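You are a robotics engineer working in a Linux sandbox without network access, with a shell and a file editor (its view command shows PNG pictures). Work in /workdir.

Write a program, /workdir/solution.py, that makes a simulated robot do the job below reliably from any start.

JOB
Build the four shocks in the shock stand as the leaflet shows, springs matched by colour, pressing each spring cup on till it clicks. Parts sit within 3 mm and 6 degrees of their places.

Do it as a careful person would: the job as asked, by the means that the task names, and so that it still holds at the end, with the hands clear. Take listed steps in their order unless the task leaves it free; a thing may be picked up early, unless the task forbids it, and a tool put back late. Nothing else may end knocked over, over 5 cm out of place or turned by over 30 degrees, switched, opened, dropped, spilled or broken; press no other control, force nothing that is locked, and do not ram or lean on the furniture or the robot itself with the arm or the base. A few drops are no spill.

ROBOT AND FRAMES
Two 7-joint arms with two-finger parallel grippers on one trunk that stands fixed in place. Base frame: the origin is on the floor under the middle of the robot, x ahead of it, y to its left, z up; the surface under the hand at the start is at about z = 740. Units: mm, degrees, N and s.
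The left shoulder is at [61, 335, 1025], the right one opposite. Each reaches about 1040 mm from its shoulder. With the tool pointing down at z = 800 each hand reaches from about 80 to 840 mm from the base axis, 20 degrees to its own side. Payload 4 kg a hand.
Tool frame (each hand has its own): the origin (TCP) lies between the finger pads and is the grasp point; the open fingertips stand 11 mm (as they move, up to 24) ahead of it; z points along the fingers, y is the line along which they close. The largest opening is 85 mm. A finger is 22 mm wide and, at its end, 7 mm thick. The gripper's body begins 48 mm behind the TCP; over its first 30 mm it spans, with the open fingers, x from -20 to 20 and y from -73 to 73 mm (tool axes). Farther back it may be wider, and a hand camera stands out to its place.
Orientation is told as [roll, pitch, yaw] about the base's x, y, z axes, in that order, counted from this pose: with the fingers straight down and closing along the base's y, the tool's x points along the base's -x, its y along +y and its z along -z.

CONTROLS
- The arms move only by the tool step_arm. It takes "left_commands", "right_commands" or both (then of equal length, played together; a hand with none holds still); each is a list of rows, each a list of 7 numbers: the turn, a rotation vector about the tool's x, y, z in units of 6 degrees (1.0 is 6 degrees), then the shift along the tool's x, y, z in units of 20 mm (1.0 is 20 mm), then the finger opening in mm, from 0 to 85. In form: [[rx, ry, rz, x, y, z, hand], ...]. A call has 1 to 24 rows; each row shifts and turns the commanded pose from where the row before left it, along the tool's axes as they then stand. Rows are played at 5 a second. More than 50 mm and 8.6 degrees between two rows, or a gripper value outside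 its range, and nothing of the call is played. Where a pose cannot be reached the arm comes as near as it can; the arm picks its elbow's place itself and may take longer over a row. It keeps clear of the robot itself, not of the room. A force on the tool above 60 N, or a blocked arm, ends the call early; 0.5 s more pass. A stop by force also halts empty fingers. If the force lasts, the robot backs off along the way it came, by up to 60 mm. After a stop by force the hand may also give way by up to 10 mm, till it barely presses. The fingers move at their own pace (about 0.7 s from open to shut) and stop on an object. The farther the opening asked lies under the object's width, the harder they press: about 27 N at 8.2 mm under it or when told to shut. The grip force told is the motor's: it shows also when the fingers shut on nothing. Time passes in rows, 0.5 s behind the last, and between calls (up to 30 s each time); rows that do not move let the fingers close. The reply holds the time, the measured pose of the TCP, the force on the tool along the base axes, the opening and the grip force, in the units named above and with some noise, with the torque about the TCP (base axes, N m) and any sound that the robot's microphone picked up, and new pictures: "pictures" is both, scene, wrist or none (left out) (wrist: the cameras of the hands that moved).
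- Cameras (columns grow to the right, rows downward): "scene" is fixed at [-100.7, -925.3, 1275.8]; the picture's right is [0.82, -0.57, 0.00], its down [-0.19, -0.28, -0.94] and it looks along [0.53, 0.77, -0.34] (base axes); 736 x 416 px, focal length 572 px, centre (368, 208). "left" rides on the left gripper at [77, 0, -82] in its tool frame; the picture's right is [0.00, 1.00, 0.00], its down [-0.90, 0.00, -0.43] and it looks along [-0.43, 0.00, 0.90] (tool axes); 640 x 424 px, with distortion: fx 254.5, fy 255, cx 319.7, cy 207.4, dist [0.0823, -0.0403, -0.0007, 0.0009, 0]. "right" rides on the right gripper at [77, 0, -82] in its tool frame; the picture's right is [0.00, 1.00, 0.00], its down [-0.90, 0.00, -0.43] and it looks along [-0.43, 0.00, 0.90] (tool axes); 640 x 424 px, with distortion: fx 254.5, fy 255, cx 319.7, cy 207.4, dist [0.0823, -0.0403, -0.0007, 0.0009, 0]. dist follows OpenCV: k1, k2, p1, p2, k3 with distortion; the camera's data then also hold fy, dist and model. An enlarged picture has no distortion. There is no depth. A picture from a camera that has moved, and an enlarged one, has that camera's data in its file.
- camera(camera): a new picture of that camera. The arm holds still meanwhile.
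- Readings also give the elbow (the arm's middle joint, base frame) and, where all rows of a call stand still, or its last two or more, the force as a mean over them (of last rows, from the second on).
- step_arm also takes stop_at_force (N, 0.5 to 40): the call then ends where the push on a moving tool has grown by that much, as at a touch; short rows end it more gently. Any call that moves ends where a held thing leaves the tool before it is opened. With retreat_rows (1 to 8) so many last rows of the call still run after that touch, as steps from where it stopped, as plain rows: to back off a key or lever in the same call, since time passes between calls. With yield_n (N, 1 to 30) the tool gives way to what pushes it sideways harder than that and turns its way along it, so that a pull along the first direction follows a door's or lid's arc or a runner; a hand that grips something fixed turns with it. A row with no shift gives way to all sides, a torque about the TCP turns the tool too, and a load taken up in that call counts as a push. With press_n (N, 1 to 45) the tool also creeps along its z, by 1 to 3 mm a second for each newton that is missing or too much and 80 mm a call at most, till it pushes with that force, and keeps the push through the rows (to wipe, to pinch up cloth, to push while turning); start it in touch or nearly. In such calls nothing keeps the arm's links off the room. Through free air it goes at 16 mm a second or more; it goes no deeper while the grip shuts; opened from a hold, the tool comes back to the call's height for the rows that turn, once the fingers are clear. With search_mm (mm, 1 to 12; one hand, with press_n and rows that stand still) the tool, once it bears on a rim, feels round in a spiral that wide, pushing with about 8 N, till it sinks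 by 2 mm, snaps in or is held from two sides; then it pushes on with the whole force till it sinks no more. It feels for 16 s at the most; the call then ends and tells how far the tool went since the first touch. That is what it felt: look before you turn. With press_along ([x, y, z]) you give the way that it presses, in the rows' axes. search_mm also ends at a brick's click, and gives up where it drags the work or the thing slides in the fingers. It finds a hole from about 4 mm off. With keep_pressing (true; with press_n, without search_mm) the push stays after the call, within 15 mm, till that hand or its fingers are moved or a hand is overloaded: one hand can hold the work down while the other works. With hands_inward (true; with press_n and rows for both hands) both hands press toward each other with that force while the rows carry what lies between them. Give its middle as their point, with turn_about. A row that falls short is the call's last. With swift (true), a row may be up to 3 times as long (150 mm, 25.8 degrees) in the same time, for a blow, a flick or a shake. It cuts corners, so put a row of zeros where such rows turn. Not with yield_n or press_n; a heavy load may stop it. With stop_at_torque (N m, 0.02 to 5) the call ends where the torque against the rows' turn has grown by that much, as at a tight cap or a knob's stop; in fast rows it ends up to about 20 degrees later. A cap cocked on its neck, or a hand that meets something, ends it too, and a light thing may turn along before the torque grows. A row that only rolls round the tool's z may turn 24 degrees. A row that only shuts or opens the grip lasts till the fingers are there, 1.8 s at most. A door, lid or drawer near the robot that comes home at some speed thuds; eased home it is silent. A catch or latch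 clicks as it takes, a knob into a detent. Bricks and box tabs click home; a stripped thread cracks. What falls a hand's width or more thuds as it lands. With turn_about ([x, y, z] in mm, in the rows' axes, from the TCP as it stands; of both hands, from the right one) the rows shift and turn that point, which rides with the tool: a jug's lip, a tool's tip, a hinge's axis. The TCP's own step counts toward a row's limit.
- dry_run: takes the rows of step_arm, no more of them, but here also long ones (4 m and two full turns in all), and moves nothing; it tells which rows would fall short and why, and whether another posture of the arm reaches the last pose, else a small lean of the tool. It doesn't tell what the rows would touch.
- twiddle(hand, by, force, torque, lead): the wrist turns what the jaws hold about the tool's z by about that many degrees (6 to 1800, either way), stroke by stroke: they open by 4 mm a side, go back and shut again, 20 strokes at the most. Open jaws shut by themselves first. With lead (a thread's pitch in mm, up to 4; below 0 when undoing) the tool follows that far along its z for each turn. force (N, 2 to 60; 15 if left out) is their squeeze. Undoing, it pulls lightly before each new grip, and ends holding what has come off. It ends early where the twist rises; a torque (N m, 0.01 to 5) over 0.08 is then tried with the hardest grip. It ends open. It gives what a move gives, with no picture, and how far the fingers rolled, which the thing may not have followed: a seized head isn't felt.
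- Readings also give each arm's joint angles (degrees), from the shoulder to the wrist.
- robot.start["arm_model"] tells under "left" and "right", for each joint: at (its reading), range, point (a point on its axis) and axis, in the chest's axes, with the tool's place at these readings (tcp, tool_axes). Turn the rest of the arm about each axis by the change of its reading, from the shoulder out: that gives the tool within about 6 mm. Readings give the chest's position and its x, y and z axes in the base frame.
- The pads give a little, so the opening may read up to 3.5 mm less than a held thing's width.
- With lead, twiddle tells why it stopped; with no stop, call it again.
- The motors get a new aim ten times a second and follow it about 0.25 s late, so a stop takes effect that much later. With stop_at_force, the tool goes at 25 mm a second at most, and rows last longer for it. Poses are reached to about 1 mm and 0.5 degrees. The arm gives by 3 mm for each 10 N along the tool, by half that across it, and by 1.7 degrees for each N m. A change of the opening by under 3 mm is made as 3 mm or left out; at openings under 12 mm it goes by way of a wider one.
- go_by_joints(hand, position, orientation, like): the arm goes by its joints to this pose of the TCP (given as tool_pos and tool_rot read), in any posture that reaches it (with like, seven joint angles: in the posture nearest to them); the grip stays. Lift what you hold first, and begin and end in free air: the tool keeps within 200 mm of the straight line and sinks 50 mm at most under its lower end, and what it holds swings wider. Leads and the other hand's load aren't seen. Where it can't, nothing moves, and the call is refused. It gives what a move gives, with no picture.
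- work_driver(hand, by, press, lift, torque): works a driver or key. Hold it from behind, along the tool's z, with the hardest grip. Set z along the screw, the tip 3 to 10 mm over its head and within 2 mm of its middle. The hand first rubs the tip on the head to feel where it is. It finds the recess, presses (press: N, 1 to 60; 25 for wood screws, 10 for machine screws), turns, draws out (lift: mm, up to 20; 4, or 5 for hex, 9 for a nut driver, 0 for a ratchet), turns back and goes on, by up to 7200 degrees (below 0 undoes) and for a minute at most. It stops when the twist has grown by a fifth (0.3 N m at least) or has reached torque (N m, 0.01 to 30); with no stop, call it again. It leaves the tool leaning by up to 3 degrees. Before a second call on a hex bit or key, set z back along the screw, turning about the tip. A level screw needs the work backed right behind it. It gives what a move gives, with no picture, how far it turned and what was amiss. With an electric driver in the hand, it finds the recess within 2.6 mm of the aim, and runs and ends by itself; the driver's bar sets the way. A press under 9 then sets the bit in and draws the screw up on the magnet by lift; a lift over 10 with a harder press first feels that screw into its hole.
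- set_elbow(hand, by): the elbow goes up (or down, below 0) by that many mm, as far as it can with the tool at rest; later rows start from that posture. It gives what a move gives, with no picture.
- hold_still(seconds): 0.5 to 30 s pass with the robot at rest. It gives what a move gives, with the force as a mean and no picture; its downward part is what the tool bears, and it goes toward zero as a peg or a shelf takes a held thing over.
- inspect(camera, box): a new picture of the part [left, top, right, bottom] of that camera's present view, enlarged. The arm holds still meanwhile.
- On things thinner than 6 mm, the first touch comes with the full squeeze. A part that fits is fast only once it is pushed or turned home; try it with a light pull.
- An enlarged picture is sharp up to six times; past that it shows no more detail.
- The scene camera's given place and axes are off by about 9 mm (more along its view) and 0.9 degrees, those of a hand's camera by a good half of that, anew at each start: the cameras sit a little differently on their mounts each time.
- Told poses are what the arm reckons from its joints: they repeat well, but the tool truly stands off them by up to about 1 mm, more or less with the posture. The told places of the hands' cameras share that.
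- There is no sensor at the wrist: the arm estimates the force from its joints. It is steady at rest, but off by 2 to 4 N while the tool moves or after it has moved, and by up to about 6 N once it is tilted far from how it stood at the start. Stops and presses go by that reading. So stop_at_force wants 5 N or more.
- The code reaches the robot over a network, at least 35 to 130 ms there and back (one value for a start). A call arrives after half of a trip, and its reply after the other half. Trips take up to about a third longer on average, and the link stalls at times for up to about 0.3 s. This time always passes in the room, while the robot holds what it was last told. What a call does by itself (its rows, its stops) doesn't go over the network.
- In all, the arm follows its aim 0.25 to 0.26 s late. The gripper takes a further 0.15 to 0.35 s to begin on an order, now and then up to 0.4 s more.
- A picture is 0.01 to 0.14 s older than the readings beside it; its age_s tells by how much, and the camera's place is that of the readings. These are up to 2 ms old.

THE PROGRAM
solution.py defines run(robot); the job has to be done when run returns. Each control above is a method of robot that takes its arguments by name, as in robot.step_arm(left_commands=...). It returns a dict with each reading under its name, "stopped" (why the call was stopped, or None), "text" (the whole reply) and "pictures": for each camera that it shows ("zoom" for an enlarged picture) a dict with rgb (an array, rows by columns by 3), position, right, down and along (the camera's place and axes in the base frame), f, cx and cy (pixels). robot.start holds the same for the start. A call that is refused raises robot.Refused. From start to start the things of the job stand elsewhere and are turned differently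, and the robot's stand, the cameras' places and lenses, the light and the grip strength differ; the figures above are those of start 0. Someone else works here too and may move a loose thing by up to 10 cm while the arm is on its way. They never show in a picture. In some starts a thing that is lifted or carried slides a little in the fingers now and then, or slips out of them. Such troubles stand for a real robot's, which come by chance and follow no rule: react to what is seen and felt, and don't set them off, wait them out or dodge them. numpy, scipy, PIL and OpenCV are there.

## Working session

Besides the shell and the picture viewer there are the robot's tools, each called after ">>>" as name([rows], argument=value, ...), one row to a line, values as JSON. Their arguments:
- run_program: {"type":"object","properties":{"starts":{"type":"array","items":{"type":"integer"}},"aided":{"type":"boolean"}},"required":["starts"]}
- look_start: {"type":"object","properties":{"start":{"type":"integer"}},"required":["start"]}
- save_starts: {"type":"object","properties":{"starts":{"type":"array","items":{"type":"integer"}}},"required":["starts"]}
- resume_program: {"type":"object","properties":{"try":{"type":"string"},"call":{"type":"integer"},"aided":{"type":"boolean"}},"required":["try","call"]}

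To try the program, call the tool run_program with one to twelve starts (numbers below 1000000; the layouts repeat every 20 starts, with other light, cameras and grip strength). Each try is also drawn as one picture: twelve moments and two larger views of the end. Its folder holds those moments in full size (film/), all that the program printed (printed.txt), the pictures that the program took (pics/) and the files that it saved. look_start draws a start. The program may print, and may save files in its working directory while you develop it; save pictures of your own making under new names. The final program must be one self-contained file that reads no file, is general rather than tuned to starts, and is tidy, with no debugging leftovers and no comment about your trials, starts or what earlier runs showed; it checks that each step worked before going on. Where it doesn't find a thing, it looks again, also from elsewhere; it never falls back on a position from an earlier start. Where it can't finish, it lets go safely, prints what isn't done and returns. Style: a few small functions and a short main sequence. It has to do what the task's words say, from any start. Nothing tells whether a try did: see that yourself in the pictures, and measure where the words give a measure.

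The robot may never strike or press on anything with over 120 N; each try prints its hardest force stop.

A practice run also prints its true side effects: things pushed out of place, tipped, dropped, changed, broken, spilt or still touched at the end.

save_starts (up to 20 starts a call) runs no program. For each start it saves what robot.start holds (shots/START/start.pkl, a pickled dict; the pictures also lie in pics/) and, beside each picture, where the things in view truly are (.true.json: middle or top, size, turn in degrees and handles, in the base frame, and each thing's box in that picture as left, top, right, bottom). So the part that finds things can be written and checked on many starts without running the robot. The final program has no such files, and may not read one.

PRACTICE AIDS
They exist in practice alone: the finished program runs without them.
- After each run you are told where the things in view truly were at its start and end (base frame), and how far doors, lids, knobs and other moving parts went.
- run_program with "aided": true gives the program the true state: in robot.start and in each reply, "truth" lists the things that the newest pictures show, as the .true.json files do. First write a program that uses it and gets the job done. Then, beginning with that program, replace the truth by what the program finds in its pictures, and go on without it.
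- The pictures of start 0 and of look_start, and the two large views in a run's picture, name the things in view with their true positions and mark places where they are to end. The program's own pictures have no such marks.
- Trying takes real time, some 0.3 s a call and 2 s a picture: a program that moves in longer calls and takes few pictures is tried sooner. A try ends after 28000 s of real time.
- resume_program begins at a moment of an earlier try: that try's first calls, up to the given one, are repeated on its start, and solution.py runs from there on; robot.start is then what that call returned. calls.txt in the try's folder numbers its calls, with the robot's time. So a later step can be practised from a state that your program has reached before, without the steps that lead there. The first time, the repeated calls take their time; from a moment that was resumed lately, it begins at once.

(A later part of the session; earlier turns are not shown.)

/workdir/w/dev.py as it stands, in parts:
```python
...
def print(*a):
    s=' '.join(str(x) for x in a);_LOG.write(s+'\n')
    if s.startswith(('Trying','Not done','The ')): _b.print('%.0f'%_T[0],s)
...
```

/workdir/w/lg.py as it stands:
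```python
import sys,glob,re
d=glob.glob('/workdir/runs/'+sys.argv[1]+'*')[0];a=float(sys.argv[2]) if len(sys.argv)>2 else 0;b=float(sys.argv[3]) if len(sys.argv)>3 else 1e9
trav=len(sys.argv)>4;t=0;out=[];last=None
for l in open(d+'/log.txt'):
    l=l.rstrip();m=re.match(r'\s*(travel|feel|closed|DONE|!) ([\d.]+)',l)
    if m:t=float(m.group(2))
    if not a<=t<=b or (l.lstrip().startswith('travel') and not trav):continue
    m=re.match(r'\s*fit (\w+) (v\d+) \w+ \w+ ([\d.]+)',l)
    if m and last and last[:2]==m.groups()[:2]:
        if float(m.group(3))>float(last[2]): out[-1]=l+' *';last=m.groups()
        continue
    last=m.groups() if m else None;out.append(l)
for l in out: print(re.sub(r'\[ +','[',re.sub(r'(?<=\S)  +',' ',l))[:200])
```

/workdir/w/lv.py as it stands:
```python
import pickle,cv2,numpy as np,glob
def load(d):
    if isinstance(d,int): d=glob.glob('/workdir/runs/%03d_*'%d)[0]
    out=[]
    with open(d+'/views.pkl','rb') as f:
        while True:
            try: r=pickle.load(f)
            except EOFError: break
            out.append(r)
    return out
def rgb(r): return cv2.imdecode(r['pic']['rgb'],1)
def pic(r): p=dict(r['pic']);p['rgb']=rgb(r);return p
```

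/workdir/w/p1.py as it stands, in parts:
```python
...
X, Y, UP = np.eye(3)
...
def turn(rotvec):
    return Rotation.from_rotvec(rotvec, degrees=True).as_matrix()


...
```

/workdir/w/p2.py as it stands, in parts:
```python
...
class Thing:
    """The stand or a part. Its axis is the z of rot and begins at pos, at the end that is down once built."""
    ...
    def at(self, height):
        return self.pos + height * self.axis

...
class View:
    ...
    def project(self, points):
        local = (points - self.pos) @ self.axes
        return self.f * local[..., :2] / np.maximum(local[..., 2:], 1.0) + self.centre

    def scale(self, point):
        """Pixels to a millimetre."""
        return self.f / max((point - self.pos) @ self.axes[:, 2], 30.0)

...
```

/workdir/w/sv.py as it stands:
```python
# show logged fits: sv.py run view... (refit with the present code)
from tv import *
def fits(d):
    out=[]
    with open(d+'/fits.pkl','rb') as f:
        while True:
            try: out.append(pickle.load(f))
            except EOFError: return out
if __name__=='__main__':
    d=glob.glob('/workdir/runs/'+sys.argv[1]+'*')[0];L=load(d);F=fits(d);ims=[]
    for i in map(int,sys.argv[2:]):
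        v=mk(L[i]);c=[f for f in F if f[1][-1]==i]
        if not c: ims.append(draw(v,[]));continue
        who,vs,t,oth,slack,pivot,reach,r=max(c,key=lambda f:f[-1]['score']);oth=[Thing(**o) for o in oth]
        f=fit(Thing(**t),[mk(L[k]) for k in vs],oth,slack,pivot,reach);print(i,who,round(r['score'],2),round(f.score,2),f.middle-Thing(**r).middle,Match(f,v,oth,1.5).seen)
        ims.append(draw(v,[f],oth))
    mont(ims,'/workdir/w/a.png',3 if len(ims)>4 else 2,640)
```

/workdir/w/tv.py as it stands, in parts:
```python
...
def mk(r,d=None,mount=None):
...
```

>>> run_program(starts=[236,237,238,239,240,241,243,245,246,250,254,255])

```text
start 236: the program ran to its end; ended at 960 s after 529 calls; force stops 0; side effects: none; picture: runs/029_start236/film.png
truly, at the start (base frame, mm): shock stand middle [510.0, 78.0, 757.0], turned -18.0 degrees; short shock absorber middle [502.0, 405.0, 764.0], turned 116.0 degrees; long shock absorber middle [530.0, 368.0, 764.0], turned 116.0 degrees; long shock absorber middle [550.0, 326.0, 764.0], turned 116.0 degrees; short shock absorber middle [561.0, 281.0, 764.0], turned 116.0 degrees; long coil spring middle [624.0, -92.0, 752.0], turned 91.0 degrees; short coil spring middle [550.0, -147.0, 773.0], turned -90.0 degrees; short coil spring middle [550.0, -193.0, 773.0], turned -90.0 degrees; long coil spring middle [550.0, -239.0, 782.0], turned -90.0 degrees; spring cup middle [534.0, -80.0, 752.0], turned -13.0 degrees; spring cup middle [459.0, -114.0, 752.0], turned 74.0 degrees; spring cup middle [492.0, -167.0, 752.0], turned -75.0 degrees; spring cup middle [490.0, -239.0, 752.0], turned -90.0 degrees; peg board middle [520.0, -170.0, 751.0], turned -90.0 degrees; notched board middle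 [541.0, 347.0, 752.0], turned -64.0 degrees; leaflet middle [770.0, 110.0, 873.0], turned -92.0 degrees
truly, at the end (base frame, mm): shock stand middle [510.0, 78.0, 757.0], turned -18.0 degrees; short shock absorber middle [447.0, 99.0, 806.0], turned -11.0 degrees; long shock absorber middle [531.0, 72.0, 815.0], turned -15.0 degrees; long shock absorber middle [573.0, 58.0, 815.0], turned 165.0 degrees; short shock absorber middle [489.0, 86.0, 806.0], turned -11.0 degrees; long coil spring middle [531.0, 72.0, 820.0], turned 148.0 degrees; short coil spring middle [490.0, 85.0, 811.0], turned -13.0 degrees; short coil spring middle [447.0, 100.0, 811.0], turned -28.0 degrees; long coil spring middle [573.0, 58.0, 820.0], turned -110.0 degrees; spring cup middle [531.0, 72.0, 860.0], turned 129.0 degrees; spring cup middle [489.0, 86.0, 842.0], turned 130.0 degrees; spring cup middle [447.0, 99.0, 842.0], turned -59.0 degrees; spring cup middle [573.0, 58.0, 860.0], turned 174.0 degrees; notched board middle [541.0, 348.0, 752.0], turned -64.0 degrees; peg board middle [520.0, -170.0, 751.0], turned -90.0 degrees; sensor plug middle [634.0, 585.0, 746.0], turned 90.0 degrees

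start 237: the program ran to its end; ended at 1029 s after 524 calls; force stops 0; side effects: none; picture: runs/029_start237/film.png
truly, at the start (base frame, mm): shock stand middle [458.0, 95.0, 757.0], turned -103.0 degrees; short shock absorber middle [399.0, 412.0, 764.0], turned 77.0 degrees; long shock absorber middle [397.0, 365.0, 764.0], turned 77.0 degrees; long shock absorber middle [387.0, 321.0, 764.0], turned 77.0 degrees; short shock absorber middle [368.0, 278.0, 764.0], turned 77.0 degrees; long coil spring middle [481.0, -72.0, 782.0], turned -175.0 degrees; short coil spring middle [468.0, -139.0, 773.0], turned -109.0 degrees; short coil spring middle [453.0, -182.0, 773.0], turned -109.0 degrees; long coil spring middle [436.0, -293.0, 752.0], turned -19.0 degrees; spring cup middle [427.0, -75.0, 752.0], turned -109.0 degrees; spring cup middle [412.0, -119.0, 752.0], turned -109.0 degrees; spring cup middle [414.0, -166.0, 752.0], turned 116.0 degrees; spring cup middle [381.0, -206.0, 752.0], turned -109.0 degrees; leaflet middle [670.0, 131.0, 873.0], turned -84.0 degrees; notched board middle [393.0, 343.0, 752.0], turned -103.0 degrees; peg board middle [432.0, -150.0, 751.0], turned -109.0 degrees
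truly, at the end (base frame, mm): shock stand middle [458.0, 95.0, 757.0], turned -103.0 degrees; short shock absorber middle [463.0, 116.0, 806.0], turned 80.0 degrees; long shock absorber middle [443.0, 30.0, 815.0], turned -100.0 degrees; long shock absorber middle [453.0, 73.0, 815.0], turned -99.0 degrees; short shock absorber middle [473.0, 159.0, 806.0], turned 77.0 degrees; long coil spring middle [442.0, 30.0, 820.0], turned -156.0 degrees; short coil spring middle [472.0, 159.0, 811.0], turned -87.0 degrees; short coil spring middle [463.0, 116.0, 811.0], turned -89.0 degrees; long coil spring middle [453.0, 73.0, 820.0], turned -59.0 degrees; spring cup middle [463.0, 116.0, 842.0], turned -79.0 degrees; spring cup middle [473.0, 159.0, 842.0], turned -142.0 degrees; spring cup middle [453.0, 73.0, 860.0], turned 139.0 degrees; spring cup middle [443.0, 30.0, 860.0], turned -74.0 degrees; notched board middle [393.0, 343.0, 752.0], turned -103.0 degrees; sensor plug middle [535.0, 585.0, 746.0], turned 90.0 degrees; sensor plug middle [535.0, 627.0, 746.0], turned 90.0 degrees
910 Trying again: the cup is no longer where it was.

start 238: the program ran to its end; ended at 985 s after 524 calls; force stops 0; side effects: none; picture: runs/029_start238/film.png
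truly, at the start (base frame, mm): shock stand middle [525.0, 16.0, 757.0], turned 149.0 degrees; short shock absorber middle [522.0, 311.0, 764.0], turned 86.0 degrees; long shock absorber middle [527.0, 264.0, 764.0], turned 86.0 degrees; long shock absorber middle [524.0, 218.0, 764.0], turned 86.0 degrees; short shock absorber middle [512.0, 173.0, 764.0], turned 86.0 degrees; long coil spring middle [556.0, -181.0, 782.0], turned 62.0 degrees; short coil spring middle [550.0, -247.0, 773.0], turned -90.0 degrees; short coil spring middle [572.0, -300.0, 773.0], turned 139.0 degrees; long coil spring middle [543.0, -425.0, 752.0], turned 180.0 degrees; spring cup middle [490.0, -201.0, 752.0], turned -90.0 degrees; spring cup middle [490.0, -247.0, 752.0], turned -90.0 degrees; spring cup middle [490.0, -293.0, 752.0], turned -90.0 degrees; spring cup middle [490.0, -339.0, 752.0], turned -90.0 degrees; peg board middle [520.0, -270.0, 751.0], turned -90.0 degrees; notched board middle [527.0, 241.0, 752.0], turned -94.0 degrees; leaflet middle [773.0, 4.0, 873.0], turned -98.0 degrees
truly, at the end (base frame, mm): shock stand middle [525.0, 16.0, 757.0], turned 149.0 degrees; short shock absorber middle [582.0, -18.0, 806.0], turned -31.0 degrees; long shock absorber middle [507.0, 27.0, 815.0], turned -30.0 degrees; long shock absorber middle [469.0, 50.0, 815.0], turned -31.0 degrees; short shock absorber middle [545.0, 5.0, 806.0], turned -31.0 degrees; long coil spring middle [468.0, 51.0, 820.0], turned 134.0 degrees; short coil spring middle [583.0, -18.0, 811.0], turned -18.0 degrees; short coil spring middle [545.0, 5.0, 811.0], turned -138.0 degrees; long coil spring middle [508.0, 26.0, 820.0], turned 150.0 degrees; spring cup middle [545.0, 5.0,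 842.0], turned -22.0 degrees; spring cup middle [582.0, -18.0, 842.0], turned -135.0 degrees; spring cup middle [507.0, 27.0, 860.0], turned -25.0 degrees; spring cup middle [469.0, 50.0, 860.0], turned -32.0 degrees; peg board middle [520.0, -270.0, 751.0], turned -90.0 degrees; notched board middle [527.0, 241.0, 752.0], turned -94.0 degrees; sensor plug middle [635.0, 485.0, 746.0], turned 90.0 degrees

start 239: the program ran to its end; ended at 933 s after 512 calls; force stops 0; side effects: none; picture: runs/029_start239/film.png
truly, at the start (base frame, mm): shock stand middle [456.0, 47.0, 757.0], turned -41.0 degrees; short shock absorber middle [458.0, 355.0, 764.0], turned 77.0 degrees; long shock absorber middle [456.0, 308.0, 764.0], turned 77.0 degrees; long shock absorber middle [445.0, 263.0, 764.0], turned 77.0 degrees; short shock absorber middle [426.0, 220.0, 764.0], turned 77.0 degrees; long coil spring middle [530.0, -81.0, 752.0], turned -14.0 degrees; short coil spring middle [500.0, -199.0, 773.0], turned -93.0 degrees; short coil spring middle [498.0, -245.0, 773.0], turned -93.0 degrees; long coil spring middle [519.0, -292.0, 782.0], turned 45.0 degrees; spring cup middle [442.0, -150.0, 752.0], turned -93.0 degrees; spring cup middle [440.0, -196.0, 752.0], turned -93.0 degrees; spring cup middle [438.0, -242.0, 752.0], turned -93.0 degrees; spring cup middle [436.0, -288.0, 752.0], turned -93.0 degrees; peg board middle [469.0, -221.0, 751.0], turned -93.0 degrees; notched board middle [451.0, 285.0, 752.0], turned -103.0 degrees; leaflet middle [719.0, 15.0, 873.0], turned -84.0 degrees
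truly, at the end (base frame, mm): shock stand middle [456.0, 47.0, 757.0], turned -41.0 degrees; short shock absorber middle [406.0, 90.0, 806.0], turned -41.0 degrees; long shock absorber middle [473.0, 32.0, 815.0], turned -44.0 degrees; long shock absorber middle [506.0, 3.0, 815.0], turned -42.0 degrees; short shock absorber middle [439.0, 62.0, 806.0], turned -42.0 degrees; long coil spring middle [473.0, 31.0, 820.0], turned 74.0 degrees; short coil spring middle [406.0, 90.0, 811.0], turned -29.0 degrees; short coil spring middle [440.0, 62.0, 811.0], turned -64.0 degrees; long coil spring middle [506.0, 3.0, 820.0], turned 120.0 degrees; spring cup middle [406.0, 90.0, 842.0], turned -35.0 degrees; spring cup middle [439.0, 62.0, 842.0], turned -33.0 degrees; spring cup middle [473.0, 32.0, 860.0], turned -33.0 degrees; spring cup middle [506.0, 3.0, 860.0], turned -31.0 degrees; notched board middle [451.0, 284.0, 752.0], turned -103.0 degrees; sensor plug middle [584.0, 535.0, 746.0], turned 90.0 degrees; peg board middle [469.0, -221.0, 751.0], turned -93.0 degrees

start 240: the program ran to its end; ended at 959 s after 501 calls; force stops 0; side effects: none; picture: runs/029_start240/film.png
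truly, at the start (base frame, mm): shock stand middle [528.0, -6.0, 757.0], turned -146.0 degrees; short shock absorber middle [543.0, 375.0, 764.0], turned 94.0 degrees; long shock absorber middle [555.0, 329.0, 764.0], turned 94.0 degrees; long shock absorber middle [558.0, 283.0, 764.0], turned 94.0 degrees; short shock absorber middle [552.0, 237.0, 764.0], turned 94.0 degrees; long coil spring middle [553.0, -121.0, 782.0], turned -78.0 degrees; short coil spring middle [567.0, -175.0, 773.0], turned -106.0 degrees; short coil spring middle [546.0, -233.0, 773.0], turned -88.0 degrees; long coil spring middle [547.0, -279.0, 782.0], turned -88.0 degrees; spring cup middle [483.0, -143.0, 752.0], turned -88.0 degrees; spring cup middle [485.0, -189.0, 752.0], turned -88.0 degrees; spring cup middle [459.0, -229.0, 752.0], turned -176.0 degrees; spring cup middle [487.0, -281.0, 752.0], turned -88.0 degrees; notched board middle [558.0, 306.0, 752.0], turned -86.0 degrees; peg board middle [515.0, -211.0, 751.0], turned -88.0 degrees; leaflet middle [769.0, 60.0, 873.0], turned -89.0 degrees
truly, at the end (base frame, mm): shock stand middle [528.0, -6.0, 757.0], turned -146.0 degrees; short shock absorber middle [547.0, 7.0, 806.0], turned 35.0 degrees; long shock absorber middle [510.0, -18.0, 815.0], turned 38.0 degrees; long shock absorber middle [474.0, -42.0, 815.0], turned 37.0 degrees; short shock absorber middle [583.0, 32.0, 806.0], turned 35.0 degrees; long coil spring middle [474.0, -42.0, 820.0], turned -70.0 degrees; short coil spring middle [583.0, 33.0, 811.0], turned -103.0 degrees; short coil spring middle [548.0, 7.0, 811.0], turned -101.0 degrees; long coil spring middle [510.0, -18.0, 820.0], turned -57.0 degrees; spring cup middle [474.0,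 -42.0, 860.0], turned -82.0 degrees; spring cup middle [547.0, 7.0, 842.0], turned -72.0 degrees; spring cup middle [510.0, -18.0, 860.0], turned 136.0 degrees; spring cup middle [583.0, 32.0, 842.0], turned -93.0 degrees; notched board middle [558.0, 306.0, 752.0], turned -86.0 degrees; peg board middle [515.0, -211.0, 751.0], turned -88.0 degrees; sensor plug middle [634.0, 535.0, 746.0], turned 90.0 degrees

start 241: the program ran to its end; ended at 967 s after 512 calls; force stops 0; side effects: none; picture: runs/029_start241/film.png
truly, at the start (base frame, mm): shock stand middle [501.0, 20.0, 757.0], turned 45.0 degrees; short shock absorber middle [532.0, 362.0, 764.0], turned 102.0 degrees; long shock absorber middle [551.0, 319.0, 764.0], turned 102.0 degrees; long shock absorber middle [560.0, 274.0, 764.0], turned 102.0 degrees; short shock absorber middle [561.0, 227.0, 764.0], turned 102.0 degrees; long coil spring middle [550.0, -151.0, 782.0], turned -90.0 degrees; short coil spring middle [550.0, -197.0, 773.0], turned -90.0 degrees; short coil spring middle [550.0, -243.0, 773.0], turned -90.0 degrees; long coil spring middle [570.0, -359.0, 752.0], turned -1.0 degrees; spring cup middle [468.0, -128.0, 752.0], turned -139.0 degrees; spring cup middle [490.0, -197.0, 752.0], turned -90.0 degrees; spring cup middle [490.0, -243.0, 752.0], turned -90.0 degrees; spring cup middle [490.0, -289.0, 752.0], turned -90.0 degrees; peg board middle [520.0, -220.0, 751.0], turned -90.0 degrees; notched board middle [556.0, 297.0, 752.0], turned -78.0 degrees; leaflet middle [779.0, 55.0, 873.0], turned -89.0 degrees
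truly, at the end (base frame, mm): shock stand middle [501.0, 20.0, 757.0], turned 45.0 degrees; short shock absorber middle [454.0, -26.0, 806.0], turned 46.0 degrees; long shock absorber middle [548.0, 67.0, 815.0], turned 49.0 degrees; long shock absorber middle [517.0, 36.0, 815.0], turned 49.0 degrees; short shock absorber middle [486.0, 5.0, 806.0], turned 47.0 degrees; long coil spring middle [549.0, 67.0, 820.0], turned -71.0 degrees; short coil spring middle [454.0, -26.0, 811.0], turned -99.0 degrees; short coil spring middle [487.0, 5.0, 811.0], turned -70.0 degrees; long coil spring middle [517.0, 35.0, 820.0], turned -62.0 degrees; spring cup middle [548.0, 67.0, 860.0], turned -88.0 degrees; spring cup middle [454.0, -26.0, 842.0], turned -78.0 degrees; spring cup middle [486.0, 5.0, 842.0], turned -76.0 degrees; spring cup middle [517.0, 36.0, 860.0], turned -93.0 degrees; notched board middle [556.0, 297.0, 752.0], turned -78.0 degrees; peg board middle [521.0, -220.0, 751.0], turned -90.0 degrees; sensor plug middle [634.0, 535.0, 746.0], turned 90.0 degrees

start 243: the program ran to its end; ended at 1139 s after 571 calls; force stops 0; side effects: none; picture: runs/029_start243/film.png
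truly, at the start (base frame, mm): shock stand middle [534.0, -8.0, 757.0], turned -58.0 degrees; short shock absorber middle [547.0, 322.0, 764.0], turned 87.0 degrees; long shock absorber middle [554.0, 276.0, 764.0], turned 87.0 degrees; long shock absorber middle [552.0, 230.0, 764.0], turned 87.0 degrees; short shock absorber middle [541.0, 184.0, 764.0], turned 87.0 degrees; long coil spring middle [565.0, -199.0, 782.0], turned -100.0 degrees; short coil spring middle [557.0, -244.0, 773.0], turned -100.0 degrees; short coil spring middle [549.0, -290.0, 773.0], turned -100.0 degrees; long coil spring middle [614.0, -346.0, 752.0], turned 83.0 degrees; spring cup middle [479.0, -167.0, 752.0], turned 23.0 degrees; spring cup middle [498.0, -234.0, 752.0], turned -100.0 degrees; spring cup middle [490.0, -280.0, 752.0], turned -100.0 degrees; spring cup middle [482.0, -325.0, 752.0], turned -100.0 degrees; notched board middle [554.0, 253.0, 752.0], turned -93.0 degrees; peg board middle [524.0, -262.0, 751.0], turned -100.0 degrees; leaflet middle [768.0, 29.0, 873.0], turned -90.0 degrees
truly, at the end (base frame, mm): shock stand middle [534.0, -8.0, 757.0], turned -58.0 degrees; short shock absorber middle [499.0, 49.0, 806.0], turned -59.0 degrees; long shock absorber middle [545.0, -27.0, 815.0], turned -64.0 degrees; long shock absorber middle [568.0, -65.0, 815.0], turned -50.0 degrees; short shock absorber middle [523.0, 11.0, 806.0], turned -59.0 degrees; long coil spring middle [568.0, -65.0, 820.0], turned -115.0 degrees; short coil spring middle [499.0, 49.0, 811.0], turned -73.0 degrees; short coil spring middle [522.0, 11.0, 811.0], turned -45.0 degrees; long coil spring middle [545.0, -26.0, 820.0], turned 158.0 degrees; spring cup middle [523.0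, 11.0, 842.0], turned 92.0 degrees; spring cup middle [499.0, 49.0, 842.0], turned -48.0 degrees; spring cup middle [545.0, -27.0, 860.0], turned -53.0 degrees; spring cup middle [568.0, -65.0, 860.0], turned -89.0 degrees; peg board middle [523.0, -262.0, 751.0], turned -100.0 degrees; notched board middle [554.0, 253.0, 752.0], turned -92.0 degrees; sensor plug middle [634.0, 485.0, 746.0], turned 90.0 degrees
772 Trying again: the part left the fingers.

start 245: the program ran to its end; ended at 964 s after 501 calls; force stops 0; side effects: none; picture: runs/029_start245/film.png
truly, at the start (base frame, mm): shock stand middle [552.0, -85.0, 757.0], turned 22.0 degrees; short shock absorber middle [526.0, 318.0, 764.0], turned 97.0 degrees; long shock absorber middle [540.0, 273.0, 764.0], turned 97.0 degrees; long shock absorber middle [546.0, 228.0, 764.0], turned 97.0 degrees; short shock absorber middle [543.0, 181.0, 764.0], turned 97.0 degrees; long coil spring middle [550.0, -201.0, 782.0], turned -90.0 degrees; short coil spring middle [550.0, -247.0, 773.0], turned -90.0 degrees; short coil spring middle [550.0, -293.0, 773.0], turned -90.0 degrees; long coil spring middle [550.0, -339.0, 782.0], turned -90.0 degrees; spring cup middle [506.0, -184.0, 752.0], turned -99.0 degrees; spring cup middle [490.0, -247.0, 752.0], turned -90.0 degrees; spring cup middle [490.0, -293.0, 752.0], turned -90.0 degrees; spring cup middle [490.0, -339.0, 752.0], turned -90.0 degrees; notched board middle [544.0, 250.0, 752.0], turned -83.0 degrees; peg board middle [520.0, -270.0, 751.0], turned -90.0 degrees; leaflet middle [783.0, -11.0, 873.0], turned -94.0 degrees
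truly, at the end (base frame, mm): shock stand middle [552.0, -85.0, 757.0], turned 22.0 degrees; short shock absorber middle [532.0, -93.0, 806.0], turned 22.0 degrees; long shock absorber middle [572.0, -77.0, 815.0], turned 22.0 degrees; long shock absorber middle [613.0, -60.0, 815.0], turned 13.0 degrees; short shock absorber middle [491.0, -109.0, 806.0], turned 21.0 degrees; long coil spring middle [613.0, -60.0, 820.0], turned -85.0 degrees; short coil spring middle [532.0, -94.0, 811.0], turned -109.0 degrees; short coil spring middle [492.0, -109.0, 811.0], turned -109.0 degrees; long coil spring middle [573.0, -77.0, 820.0], turned -66.0 degrees; spring cup middle [491.0, -109.0, 842.0], turned 28.0 degrees; spring cup middle [613.0, -60.0, 860.0], turned -31.0 degrees; spring cup middle [532.0, -93.0, 842.0], turned -91.0 degrees; spring cup middle [572.0, -77.0, 860.0], turned -107.0 degrees; peg board middle [524.0, -272.0, 751.0], turned -90.0 degrees; notched board middle [544.0, 251.0, 752.0], turned -83.0 degrees; sensor plug middle [635.0, 485.0, 746.0], turned 90.0 degrees

start 246: the program ran to its end; ended at 1089 s after 553 calls; force stops 0; side effects: none; picture: runs/029_start246/film.png
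truly, at the start (base frame, mm): shock stand middle [553.0, 129.0, 757.0], turned 105.0 degrees; short shock absorber middle [483.0, 453.0, 764.0], turned 87.0 degrees; long shock absorber middle [490.0, 406.0, 764.0], turned 87.0 degrees; long shock absorber middle [487.0, 360.0, 764.0], turned 87.0 degrees; short shock absorber middle [475.0, 315.0, 764.0], turned 87.0 degrees; long coil spring middle [506.0, -48.0, 782.0], turned 10.0 degrees; short coil spring middle [550.0, -97.0, 773.0], turned -90.0 degrees; short coil spring middle [576.0, -143.0, 773.0], turned 38.0 degrees; long coil spring middle [618.0, -195.0, 752.0], turned 88.0 degrees; spring cup middle [457.0, -16.0, 749.0], turned -5.0 degrees; spring cup middle [490.0, -97.0, 752.0], turned -90.0 degrees; spring cup middle [490.0, -143.0, 752.0], turned -90.0 degrees; spring cup middle [490.0, -189.0, 752.0], turned -90.0 degrees; peg board middle [520.0, -120.0, 751.0], turned -90.0 degrees; notched board middle [489.0, 383.0, 752.0], turned -93.0 degrees; leaflet middle [783.0, 167.0, 873.0], turned -79.0 degrees
truly, at the end (base frame, mm): shock stand middle [553.0, 129.0, 757.0], turned 105.0 degrees; short shock absorber middle [570.0, 65.0, 806.0], turned 95.0 degrees; long shock absorber middle [547.0, 150.0, 815.0], turned 103.0 degrees; long shock absorber middle [535.0, 193.0, 815.0], turned 30.0 degrees; short shock absorber middle [559.0, 108.0, 806.0], turned 104.0 degrees; long coil spring middle [535.0, 193.0, 820.0], turned 36.0 degrees; short coil spring middle [570.0, 65.0, 811.0], turned -99.0 degrees; short coil spring middle [560.0, 108.0, 811.0], turned 66.0 degrees; long coil spring middle [547.0, 149.0, 820.0], turned 111.0 degrees; spring cup middle [535.0, 193.0,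 860.0], turned -50.0 degrees; spring cup middle [570.0, 65.0, 842.0], turned -144.0 degrees; spring cup middle [547.0, 150.0, 860.0], turned -111.0 degrees; spring cup middle [559.0, 108.0, 842.0], turned -114.0 degrees; notched board middle [490.0, 384.0, 752.0], turned -93.0 degrees; sensor plug middle [635.0, 635.0, 746.0], turned 90.0 degrees; peg board middle [519.0, -120.0, 751.0], turned -90.0 degrees
492 Trying again: the part left the fingers.

start 250: the program ran to its end; ended at 979 s after 529 calls; force stops 0; side effects: none; picture: runs/029_start250/film.png
truly, at the start (base frame, mm): shock stand middle [528.0, -12.0, 757.0], turned 53.0 degrees; short shock absorber middle [491.0, 312.0, 764.0], turned 108.0 degrees; long shock absorber middle [514.0, 271.0, 764.0], turned 108.0 degrees; long shock absorber middle [528.0, 228.0, 764.0], turned 108.0 degrees; short shock absorber middle [534.0, 181.0, 764.0], turned 108.0 degrees; long coil spring middle [618.0, -204.0, 752.0], turned 91.0 degrees; short coil spring middle [550.0, -247.0, 773.0], turned -90.0 degrees; short coil spring middle [550.0, -293.0, 773.0], turned -90.0 degrees; long coil spring middle [540.0, -409.0, 752.0], turned -4.0 degrees; spring cup middle [449.0, -211.0, 749.0], turned -93.0 degrees; spring cup middle [490.0, -247.0, 752.0], turned -90.0 degrees; spring cup middle [490.0, -293.0, 752.0], turned -90.0 degrees; spring cup middle [490.0, -339.0, 752.0], turned -90.0 degrees; notched board middle [522.0, 250.0, 752.0], turned -72.0 degrees; leaflet middle [756.0, -28.0, 873.0], turned -85.0 degrees; peg board middle [520.0, -270.0, 751.0], turned -90.0 degrees
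truly, at the end (base frame, mm): shock stand middle [528.0, -12.0, 757.0], turned 53.0 degrees; short shock absorber middle [489.0, -65.0, 806.0], turned 54.0 degrees; long shock absorber middle [568.0, 41.0, 815.0], turned 56.0 degrees; long shock absorber middle [541.0, 5.0, 815.0], turned 55.0 degrees; short shock absorber middle [515.0, -31.0, 806.0], turned 53.0 degrees; long coil spring middle [568.0, 40.0, 820.0], turned -141.0 degrees; short coil spring middle [489.0, -65.0, 811.0], turned -85.0 degrees; short coil spring middle [515.0, -31.0, 811.0], turned -61.0 degrees; long coil spring middle [542.0, 5.0, 820.0], turned -26.0 degrees; spring cup middle [568.0, 41.0, 860.0], turned -29.0 degrees; spring cup middle [489.0, -65.0, 842.0], turned -156.0 degrees; spring cup middle [541.0, 5.0, 860.0], turned -33.0 degrees; spring cup middle [515.0, -31.0, 842.0], turned -96.0 degrees; peg board middle [520.0, -270.0, 751.0], turned -90.0 degrees; notched board middle [522.0, 250.0, 752.0], turned -72.0 degrees; sensor plug middle [634.0, 485.0, 746.0], turned 90.0 degrees

start 254: the program ran to its end; ended at 972 s after 513 calls; force stops 0; side effects: none; picture: runs/029_start254/film.png
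truly, at the start (base frame, mm): shock stand middle [579.0, -66.0, 757.0], turned -38.0 degrees; short shock absorber middle [556.0, 248.0, 764.0], turned 74.0 degrees; long shock absorber middle [552.0, 201.0, 764.0], turned 74.0 degrees; long shock absorber middle [539.0, 157.0, 764.0], turned 74.0 degrees; short shock absorber middle [518.0, 116.0, 764.0], turned 74.0 degrees; long coil spring middle [603.0, -220.0, 782.0], turned 146.0 degrees; short coil spring middle [585.0, -271.0, 773.0], turned -2.0 degrees; short coil spring middle [576.0, -319.0, 773.0], turned -142.0 degrees; long coil spring middle [607.0, -395.0, 782.0], turned 115.0 degrees; spring cup middle [540.0, -239.0, 752.0], turned -96.0 degrees; spring cup middle [508.0, -279.0, 752.0], turned 169.0 degrees; spring cup middle [531.0, -331.0, 752.0], turned -96.0 degrees; spring cup middle [527.0, -377.0, 752.0], turned -96.0 degrees; peg board middle [563.0, -311.0, 751.0], turned -96.0 degrees; notched board middle [547.0, 179.0, 752.0], turned -106.0 degrees
truly, at the end (base frame, mm): shock stand middle [579.0, -66.0, 757.0], turned -38.0 degrees; short shock absorber middle [527.0, -25.0, 806.0], turned -38.0 degrees; long shock absorber middle [596.0, -79.0, 815.0], turned -39.0 degrees; long shock absorber middle [631.0, -106.0, 815.0], turned -38.0 degrees; short shock absorber middle [561.0, -52.0, 806.0], turned -39.0 degrees; long coil spring middle [632.0, -107.0, 820.0], turned 94.0 degrees; short coil spring middle [561.0, -52.0, 811.0], turned 77.0 degrees; short coil spring middle [527.0, -24.0, 811.0], turned -85.0 degrees; long coil spring middle [595.0, -79.0, 820.0], turned -158.0 degrees; spring cup middle [527.0, -25.0, 842.0], turned -38.0 degrees; spring cup middle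 [561.0, -52.0, 842.0], turned 162.0 degrees; spring cup middle [631.0, -106.0, 860.0], turned -84.0 degrees; spring cup middle [596.0, -79.0, 860.0], turned -48.0 degrees; peg board middle [563.0, -311.0, 751.0], turned -96.0 degrees; sensor plug middle [685.0, 435.0, 746.0], turned 90.0 degrees; notched board middle [546.0, 178.0, 752.0], turned -106.0 degrees

start 255: the program ran to its end; ended at 945 s after 517 calls; force stops 0; side effects: none; picture: runs/029_start255/film.png
truly, at the start (base frame, mm): shock stand middle [537.0, 133.0, 757.0], turned -82.0 degrees; short shock absorber middle [505.0, 460.0, 764.0], turned 84.0 degrees; long shock absorber middle [509.0, 413.0, 764.0], turned 84.0 degrees; long shock absorber middle [505.0, 367.0, 764.0], turned 84.0 degrees; short shock absorber middle [491.0, 323.0, 764.0], turned 84.0 degrees; long coil spring middle [660.0, -29.0, 752.0], turned 169.0 degrees; short coil spring middle [562.0, -125.0, 773.0], turned -95.0 degrees; short coil spring middle [558.0, -170.0, 773.0], turned -95.0 degrees; long coil spring middle [554.0, -216.0, 782.0], turned -95.0 degrees; spring cup middle [391.0, -47.0, 746.0], turned 96.0 degrees; spring cup middle [521.0, -110.0, 752.0], turned 92.0 degrees; spring cup middle [473.0, -148.0, 752.0], turned 127.0 degrees; spring cup middle [494.0, -211.0, 752.0], turned -95.0 degrees; leaflet middle [760.0, 207.0, 873.0], turned -86.0 degrees; peg board middle [530.0, -145.0, 751.0], turned -95.0 degrees; notched board middle [508.0, 390.0, 752.0], turned -96.0 degrees
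truly, at the end (base frame, mm): shock stand middle [537.0, 133.0, 757.0], turned -82.0 degrees; short shock absorber middle [534.0, 156.0, 806.0], turned 97.0 degrees; long shock absorber middle [540.0, 112.0, 815.0], turned 94.0 degrees; long shock absorber middle [546.0, 67.0, 815.0], turned -82.0 degrees; short shock absorber middle [529.0, 199.0, 806.0], turned 96.0 degrees; long coil spring middle [546.0, 66.0, 820.0], turned -138.0 degrees; short coil spring middle [529.0, 200.0, 811.0], turned -59.0 degrees; short coil spring middle [535.0, 156.0, 811.0], turned -88.0 degrees; long coil spring middle [540.0, 112.0, 820.0], turned -58.0 degrees; spring cup middle [546.0, 67.0, 860.0], turned 137.0 degrees; spring cup middle [534.0, 156.0, 842.0], turned -169.0 degrees; spring cup middle [540.0, 112.0, 860.0], turned 106.0 degrees; spring cup middle [529.0, 199.0, 842.0], turned -75.0 degrees; notched board middle [508.0, 390.0, 752.0], turned -96.0 degrees; peg board middle [530.0, -145.0, 751.0], turned -95.0 degrees; sensor plug middle [634.0, 635.0, 746.0], turned 90.0 degrees
```

```bash
cd /workdir; ls start0/pics shots/0/pics; python3 - <<'E'
import json,glob
for f in glob.glob('/workdir/shots/0/pics/*scene*.true.json'):
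    j=json.load(open(f))
    if isinstance(j,dict): print(j.keys())
    for t in (j if isinstance(j,list) else j['things'])[:3]: print(t)
E
ls pics | head; cd w; cat > t17.py <<'E'
from tv import *
L=load('/workdir/runs/029_start246');ims=[]
import glob
P=sorted(glob.glob('/workdir/runs/029_start246/film/*'))
print(len(L),[ (i,r['tag']) for i,r in enumerate(L) if i<16])
E
python3 t17.py
```

```text
shots/0/pics:
000_left.json
000_left.png
000_left.true.json
000_right.json
000_right.png
000_right.true.json
000_scene.json
000_scene.png
000_scene.true.json

start0/pics:
000_left.json
000_left.png
000_right.json
000_right.png
000_scene.json
000_scene.png
dict_keys(['time_s', 'things'])
{'name': 'shock stand', 'centre': [528.0, -6.0, 757.0], 'size': [190.0, 72.0, 34.0], 'yaw': -146.0, 'tilt': 0, 'foot_top_z': [740.0, 774.0], 'box': [328, 236, 391, 285]}
{'name': 'short shock absorber', 'centre': [543.0, 375.0, 764.0], 'size': [26.0, 26.0, 108.0], 'yaw': 94.0, 'tilt': 90, 'foot_top_z': [751.0, 777.0], 'box': [268, 199, 303, 212]}
{'name': 'long shock absorber', 'centre': [555.0, 329.0, 764.0], 'size': [26.0, 26.0, 126.0], 'yaw': 94.0, 'tilt': 90, 'foot_top_z': [751.0, 777.0], 'box': [277, 202, 318, 217]}
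106 [(0, 'survey'), (1, 'survey'), (2, 'calibrate'), (3, 'calibrate'), (4, 'calibrate'), (5, 'calibrate'), (6, 'survey'), (7, 'survey'), (8, 'survey'), (9, 'survey'), (10, 'calibrate'), (11, 'calibrate'), (12, 'calibrate'), (13, 'calibrate'), (14, 'survey'), (15, 'survey')]
```

View /workdir/start0/pics/000_left.png

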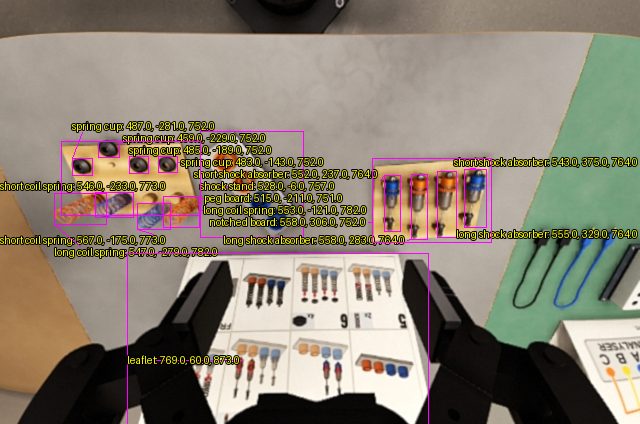

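```bash
cd /workdir/w; cat > yaw.py <<'E'
# yaw of each built shock against the stand over time (aided runs)
from tv import *
for pre in sys.argv[1:]:
  for d in sorted(glob.glob('/workdir/runs/'+pre+'*')):
    try: L=load(d)
    except Exception: continue
    H={};st=None
    for r in L:
        for t in r['truth'] or []:
            if 'stand' in t['name']: st=t
        for t in r['truth'] or []:
            if 'absorber' in t['name'] and t['tilt']<5 and t['centre'][2]<818 and st:
                x=(np.array(t['centre'])-st['centre'])@turn(UP*st['yaw'])[:,0];k=int(round((x+66)/44))
                e=int((t['yaw']-st['yaw']+90)%180-90);h=H.setdefault(k,[])
                if not h or abs(h[-1][1]-e)>2: h.append((int(r['t']),e))
    print(d[-8:],'|'.join(' '.join(('%d'%e if i==0 else '%d@%d'%(e,t)) for i,(t,e) in enumerate(H[k])) for k in sorted(H)))
E
python3 yaw.py 012 013 014 015 2>&1 | cut -c1-140; python3 lg.py 029_start246 470 620 | grep "closed\|!\|handover\|pick " | cut -c1-130
```

```text
start112 -1|-1|11|1
start120 -4|3|5 2@689|3
start123 2|-4 0@732|-10|-5
start125 -1|-2|-12|-4
start127 1|3 0@524|2|3
start131 -1 3@924|6|2|4
start133 0|2|2|4
start137 -1|0|1|4
start138 -1|0|-2|-2
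start139 1|1|2|4
start141 1|1|3|2
start149 -1|0|-1|-2
start120 
start125 
start138 
start141 
start112 0|-12|6|14
start133 0|-2|-5|-3
start139 -1|-2|-4|-3
start149 -1|-1|0|-2
start160 5|3|2|-2
start163 -11|-4|-3|-11
start165 0|1|3|2
start167 1|0|3|3
start171 -1|0|1|2
start177 0|1|5|2
start120 0|0|6|4
start125 -1|-2|-3|-3
start138 -1|-2|-4|-3
start141 0|-1|0|1
    fit pick v46 shock orange 0.79 at [487.3 361.1 761.9] ax [100 -6 0] moved [-0.8 -0. -0.5] 0.4
  closed 490.4 left 19.6 F 0.1 grip 44.1
     ! 491.7 left [469.8 363.3 827.9] F -1.6 w 0.0 stopped in row 4 (left hand): the held thing left the tool; the commanded pose 
  pick left shock orange 0.81 at [495.5 374.5 757.1] ax [97 20 -14] heldax [100. 0. 0.] yaw -168 cpu 0.0
    fit pick v49 shock orange 0.79 at [494.9 374.5 756.2] ax [97 20 -12] moved [-0.7 -0. -0.9] 1.0
  closed 530.9 left 18.8 F 0.3 grip 43.6
  handover shock orange 0.79 at [551.6 0. 965. ] ax [0 -82 57] heldax [-28. 0. -96.] cpu 0.1
  closed 549.5 right 8.8 F -0.1 grip 44.3
  pick right spring blue 0.98 at [548.9 -95.7 772.5] ax [0 0 100] heldax [0. 0. -100.] yaw -95 cpu 0.9
    fit pick v57 spring blue 0.96 at [548.9 -95.9 772. ] ax [0 2 100] moved [-0.1 -0.2 -0.4] 1.2
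  closed 619.1 right 24.4 F 0.1 grip 43.9
```

```bash
cd /workdir/w; cat > t18.py <<'E'
from tv import *
from sv import fits
ims=[]
for d in ('029_start246','027_start227'):
    d='/workdir/runs/'+d;L=load(d);F=fits(d)
    for i,r in enumerate(L):
        if r['tag']=='measure_held' and r['held']['kind']=='shock' and r['held']['rot'][2,2]<-.5:
            t=Thing(**max((f for f in F if f[1][-1]==i),key=lambda f:f[-1]['score'])[-1]);v=mk(r)
            c=v.project(t.at(t.length-8));s=v.scale(t.at(t.length-8));print(i,c,s,v.size)
            ims.append(cv2.resize(cv2.getRectSubPix(np.ascontiguousarray(v.rgb[:,:,::-1]),(int(28*s),int(28*s)),tuple(c.astype(float))),(240,240),interpolation=cv2.INTER_CUBIC))
cv2.imwrite('a.png',np.vstack([np.hstack(ims[:4]),np.hstack(ims[4:8])]))
E
python3 t18.py
```

```text
21 [307.4 299.5] 6.72363051834391 [640 422]
33 [305.6 326.4] 7.795830721857808 [640 422]
41 [311.1 314.2] 4.885014818207354 [640 422]
52 [309.8 315.8] 4.964329900764458 [640 422]
21 [326.3 287. ] 6.862010608037273 [640 422]
36 [331.9 284.8] 7.036518219372678 [640 422]
44 [329.  287.3] 6.630307183441817 [640 422]
55 [331.3 291.8] 6.6771370696868235 [640 422]
```

View /workdir/w/a.png

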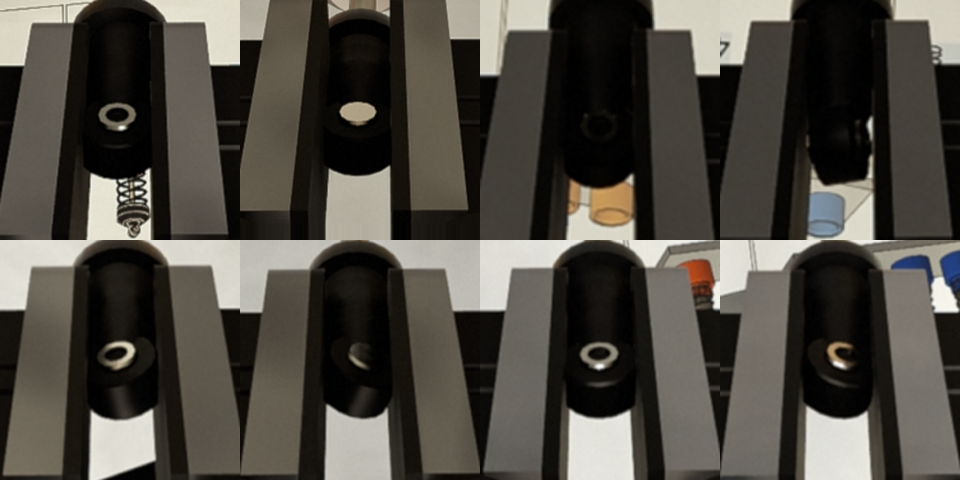

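```bash
cd /workdir/w; cat > t18.py <<'E'
from tv import *
from sv import fits
rows=[]
for d,idx in (('027_start227',(18,19,21)),('027_start229',(18,19,21)),('027_start226',(18,19,21))):
    d='/workdir/runs/'+d;L=load(d);F=fits(d);ims=[]
    for i in idx:
        r=L[i];t=Thing(**max((f for f in F if f[1][-1]==i),key=lambda f:f[-1]['score'])[-1]);v=mk(r)
        c=v.project(t.at(t.length-8));s=v.scale(t.at(t.length-8));print(i,r['tag'],c,s)
        im=cv2.resize(cv2.getRectSubPix(np.ascontiguousarray(v.rgb[:,:,::-1]),(int(28*s),int(28*s)),tuple(c.astype(float))),(240,240),interpolation=cv2.INTER_CUBIC)
        ims.append((255*(im/255.)**.6).astype(np.uint8))
    rows.append(np.hstack(ims))
cv2.imwrite('a.png',np.vstack(rows))
E
python3 t18.py; for s in 227 229 226; do python3 lg.py 027_start$s 100 175 1 | grep -m14 "pick \|closed\|handover\|measure_held\|feel" | cut -c1-125 | tail -10; echo; done
```

```text
18 pick [309.8  89.8] 4.021873522012305
19 measure_held [309.6  90.6] 4.201601210164683
21 measure_held [326.3 287. ] 6.862010608037273
18 pick [308.6  78.3] 3.9702553560692846
19 measure_held [307.8  76.6] 4.084079878842773
21 measure_held [301.9 296.9] 6.885242934349364
18 pick [319.2  76.5] 3.93402881807867
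19 measure_held [316.8  73.8] 4.090995774297477
21 measure_held [308.  297.1] 6.2398806517751835
    feel 131.3 left goal [380.2 306.1 827.1] off [0.5 0.2 -0.7] F 0.9
    fit pick v18 shock blue 0.86 at [388.2 305.4 761.9] ax [100 -5 0] moved [-1. -0.2 -0.4] 0.2
    feel 133.9 left goal [379.2 305.9 811.7] off [-0.2 -0.6 -0. ] F 1.8
    feel 136.3 left goal [379.2 305.9 776.7] off [0.2 0.3 0.3] F 1.6
  closed 138.4 left 19.3 F 1.4 grip 29.8
  handover shock blue 0.86 at [430. 0. 965.] ax [0 -71 71] heldax [0. 0. -100.] cpu 0.1
    fit measure_held v19 shock blue 0.91 at [430.8 0.4 963.6] ax [0 -71 70] moved [-0.1 -0. 4. ] 0.5 *
    feel 152.7 right goal [431. -41.4 1006.5] off [0.9 0.5 0.3] F 1.5
  closed 155.1 right 8.8 F 1.0 grip 29.3
    fit measure_held v21 shock blue 0.92 at [430.9 -105.3 952. ] ax [-1 0 100] moved [-10.9 5.1 -0.9] 15.7 *

    feel 131.0 left goal [475.6 226. 827.8] off [-0.2 -0.3 -0.1] F -0.3
    fit pick v18 shock blue 0.84 at [483.5 226. 762.3] ax [100 3 2] moved [-1.1 -0.2 -0.7] 1.1
    feel 133.8 left goal [474.5 225.7 812.1] off [0.5 0.5 0.1] F 1.5
    feel 136.2 left goal [474.5 225.7 777.1] off [-0.7 -0.2 0.3] F 0.6
  closed 138.7 left 19.1 F -0.6 grip 37.8
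  handover shock blue 0.84 at [430. 0. 965.] ax [0 -71 71] heldax [0. 0. -100.] cpu 0.2
    fit measure_held v19 shock blue 0.92 at [430.1 -0.9 962.4] ax [-1 -74 68] moved [-0.1 0.9 4.4] 13.6 *
    feel 155.2 right goal [429.7 -43.8 1004.3] off [0.1 -0.8 0.1] F -0.2
  closed 157.6 right 8.7 F 0.5 grip 37.8
    fit measure_held v21 shock blue 0.94 at [489.5 -1.8 954.1] ax [0 0 100] moved [1. 2. -2.2] 0.3

    feel 122.1 left goal [473.8 453.7 811.8] off [-0.5 -0.1 0.3] F -1.6
    feel 124.4 left goal [473.8 453.7 776.8] off [0.2 -0.5 -0.4] F -0.8
  closed 126.7 left 19.5 F -2.0 grip 39.2
  handover shock blue 0.88 at [430. 0. 965.] ax [0 -71 71] heldax [0. 0. -100.] cpu 0.1
    fit measure_held v19 shock blue 0.92 at [427.8 0.1 964.5] ax [0 -71 70] moved [-0.1 0.7 -0.8] 0.7
    feel 140.9 right goal [427.6 -42.3 1006.2] off [0.2 -0.9 -0.3] F 1.1
  closed 143.3 right 9.0 F 0.4 grip 38.8
    fit measure_held v21 shock blue 0.94 at [568.8 64.5 955.1] ax [0 0 100] moved [11.7 1.1 -2.8] 16.0 *
    feel 161.8 right goal [569.6 64.6 901.6] off [0.3 0.5 -1.1] F 0.0
    feel 166.9 right goal [569.9 65.1 863.6] off [0.3 -0.8 0.9] F 2.0
```

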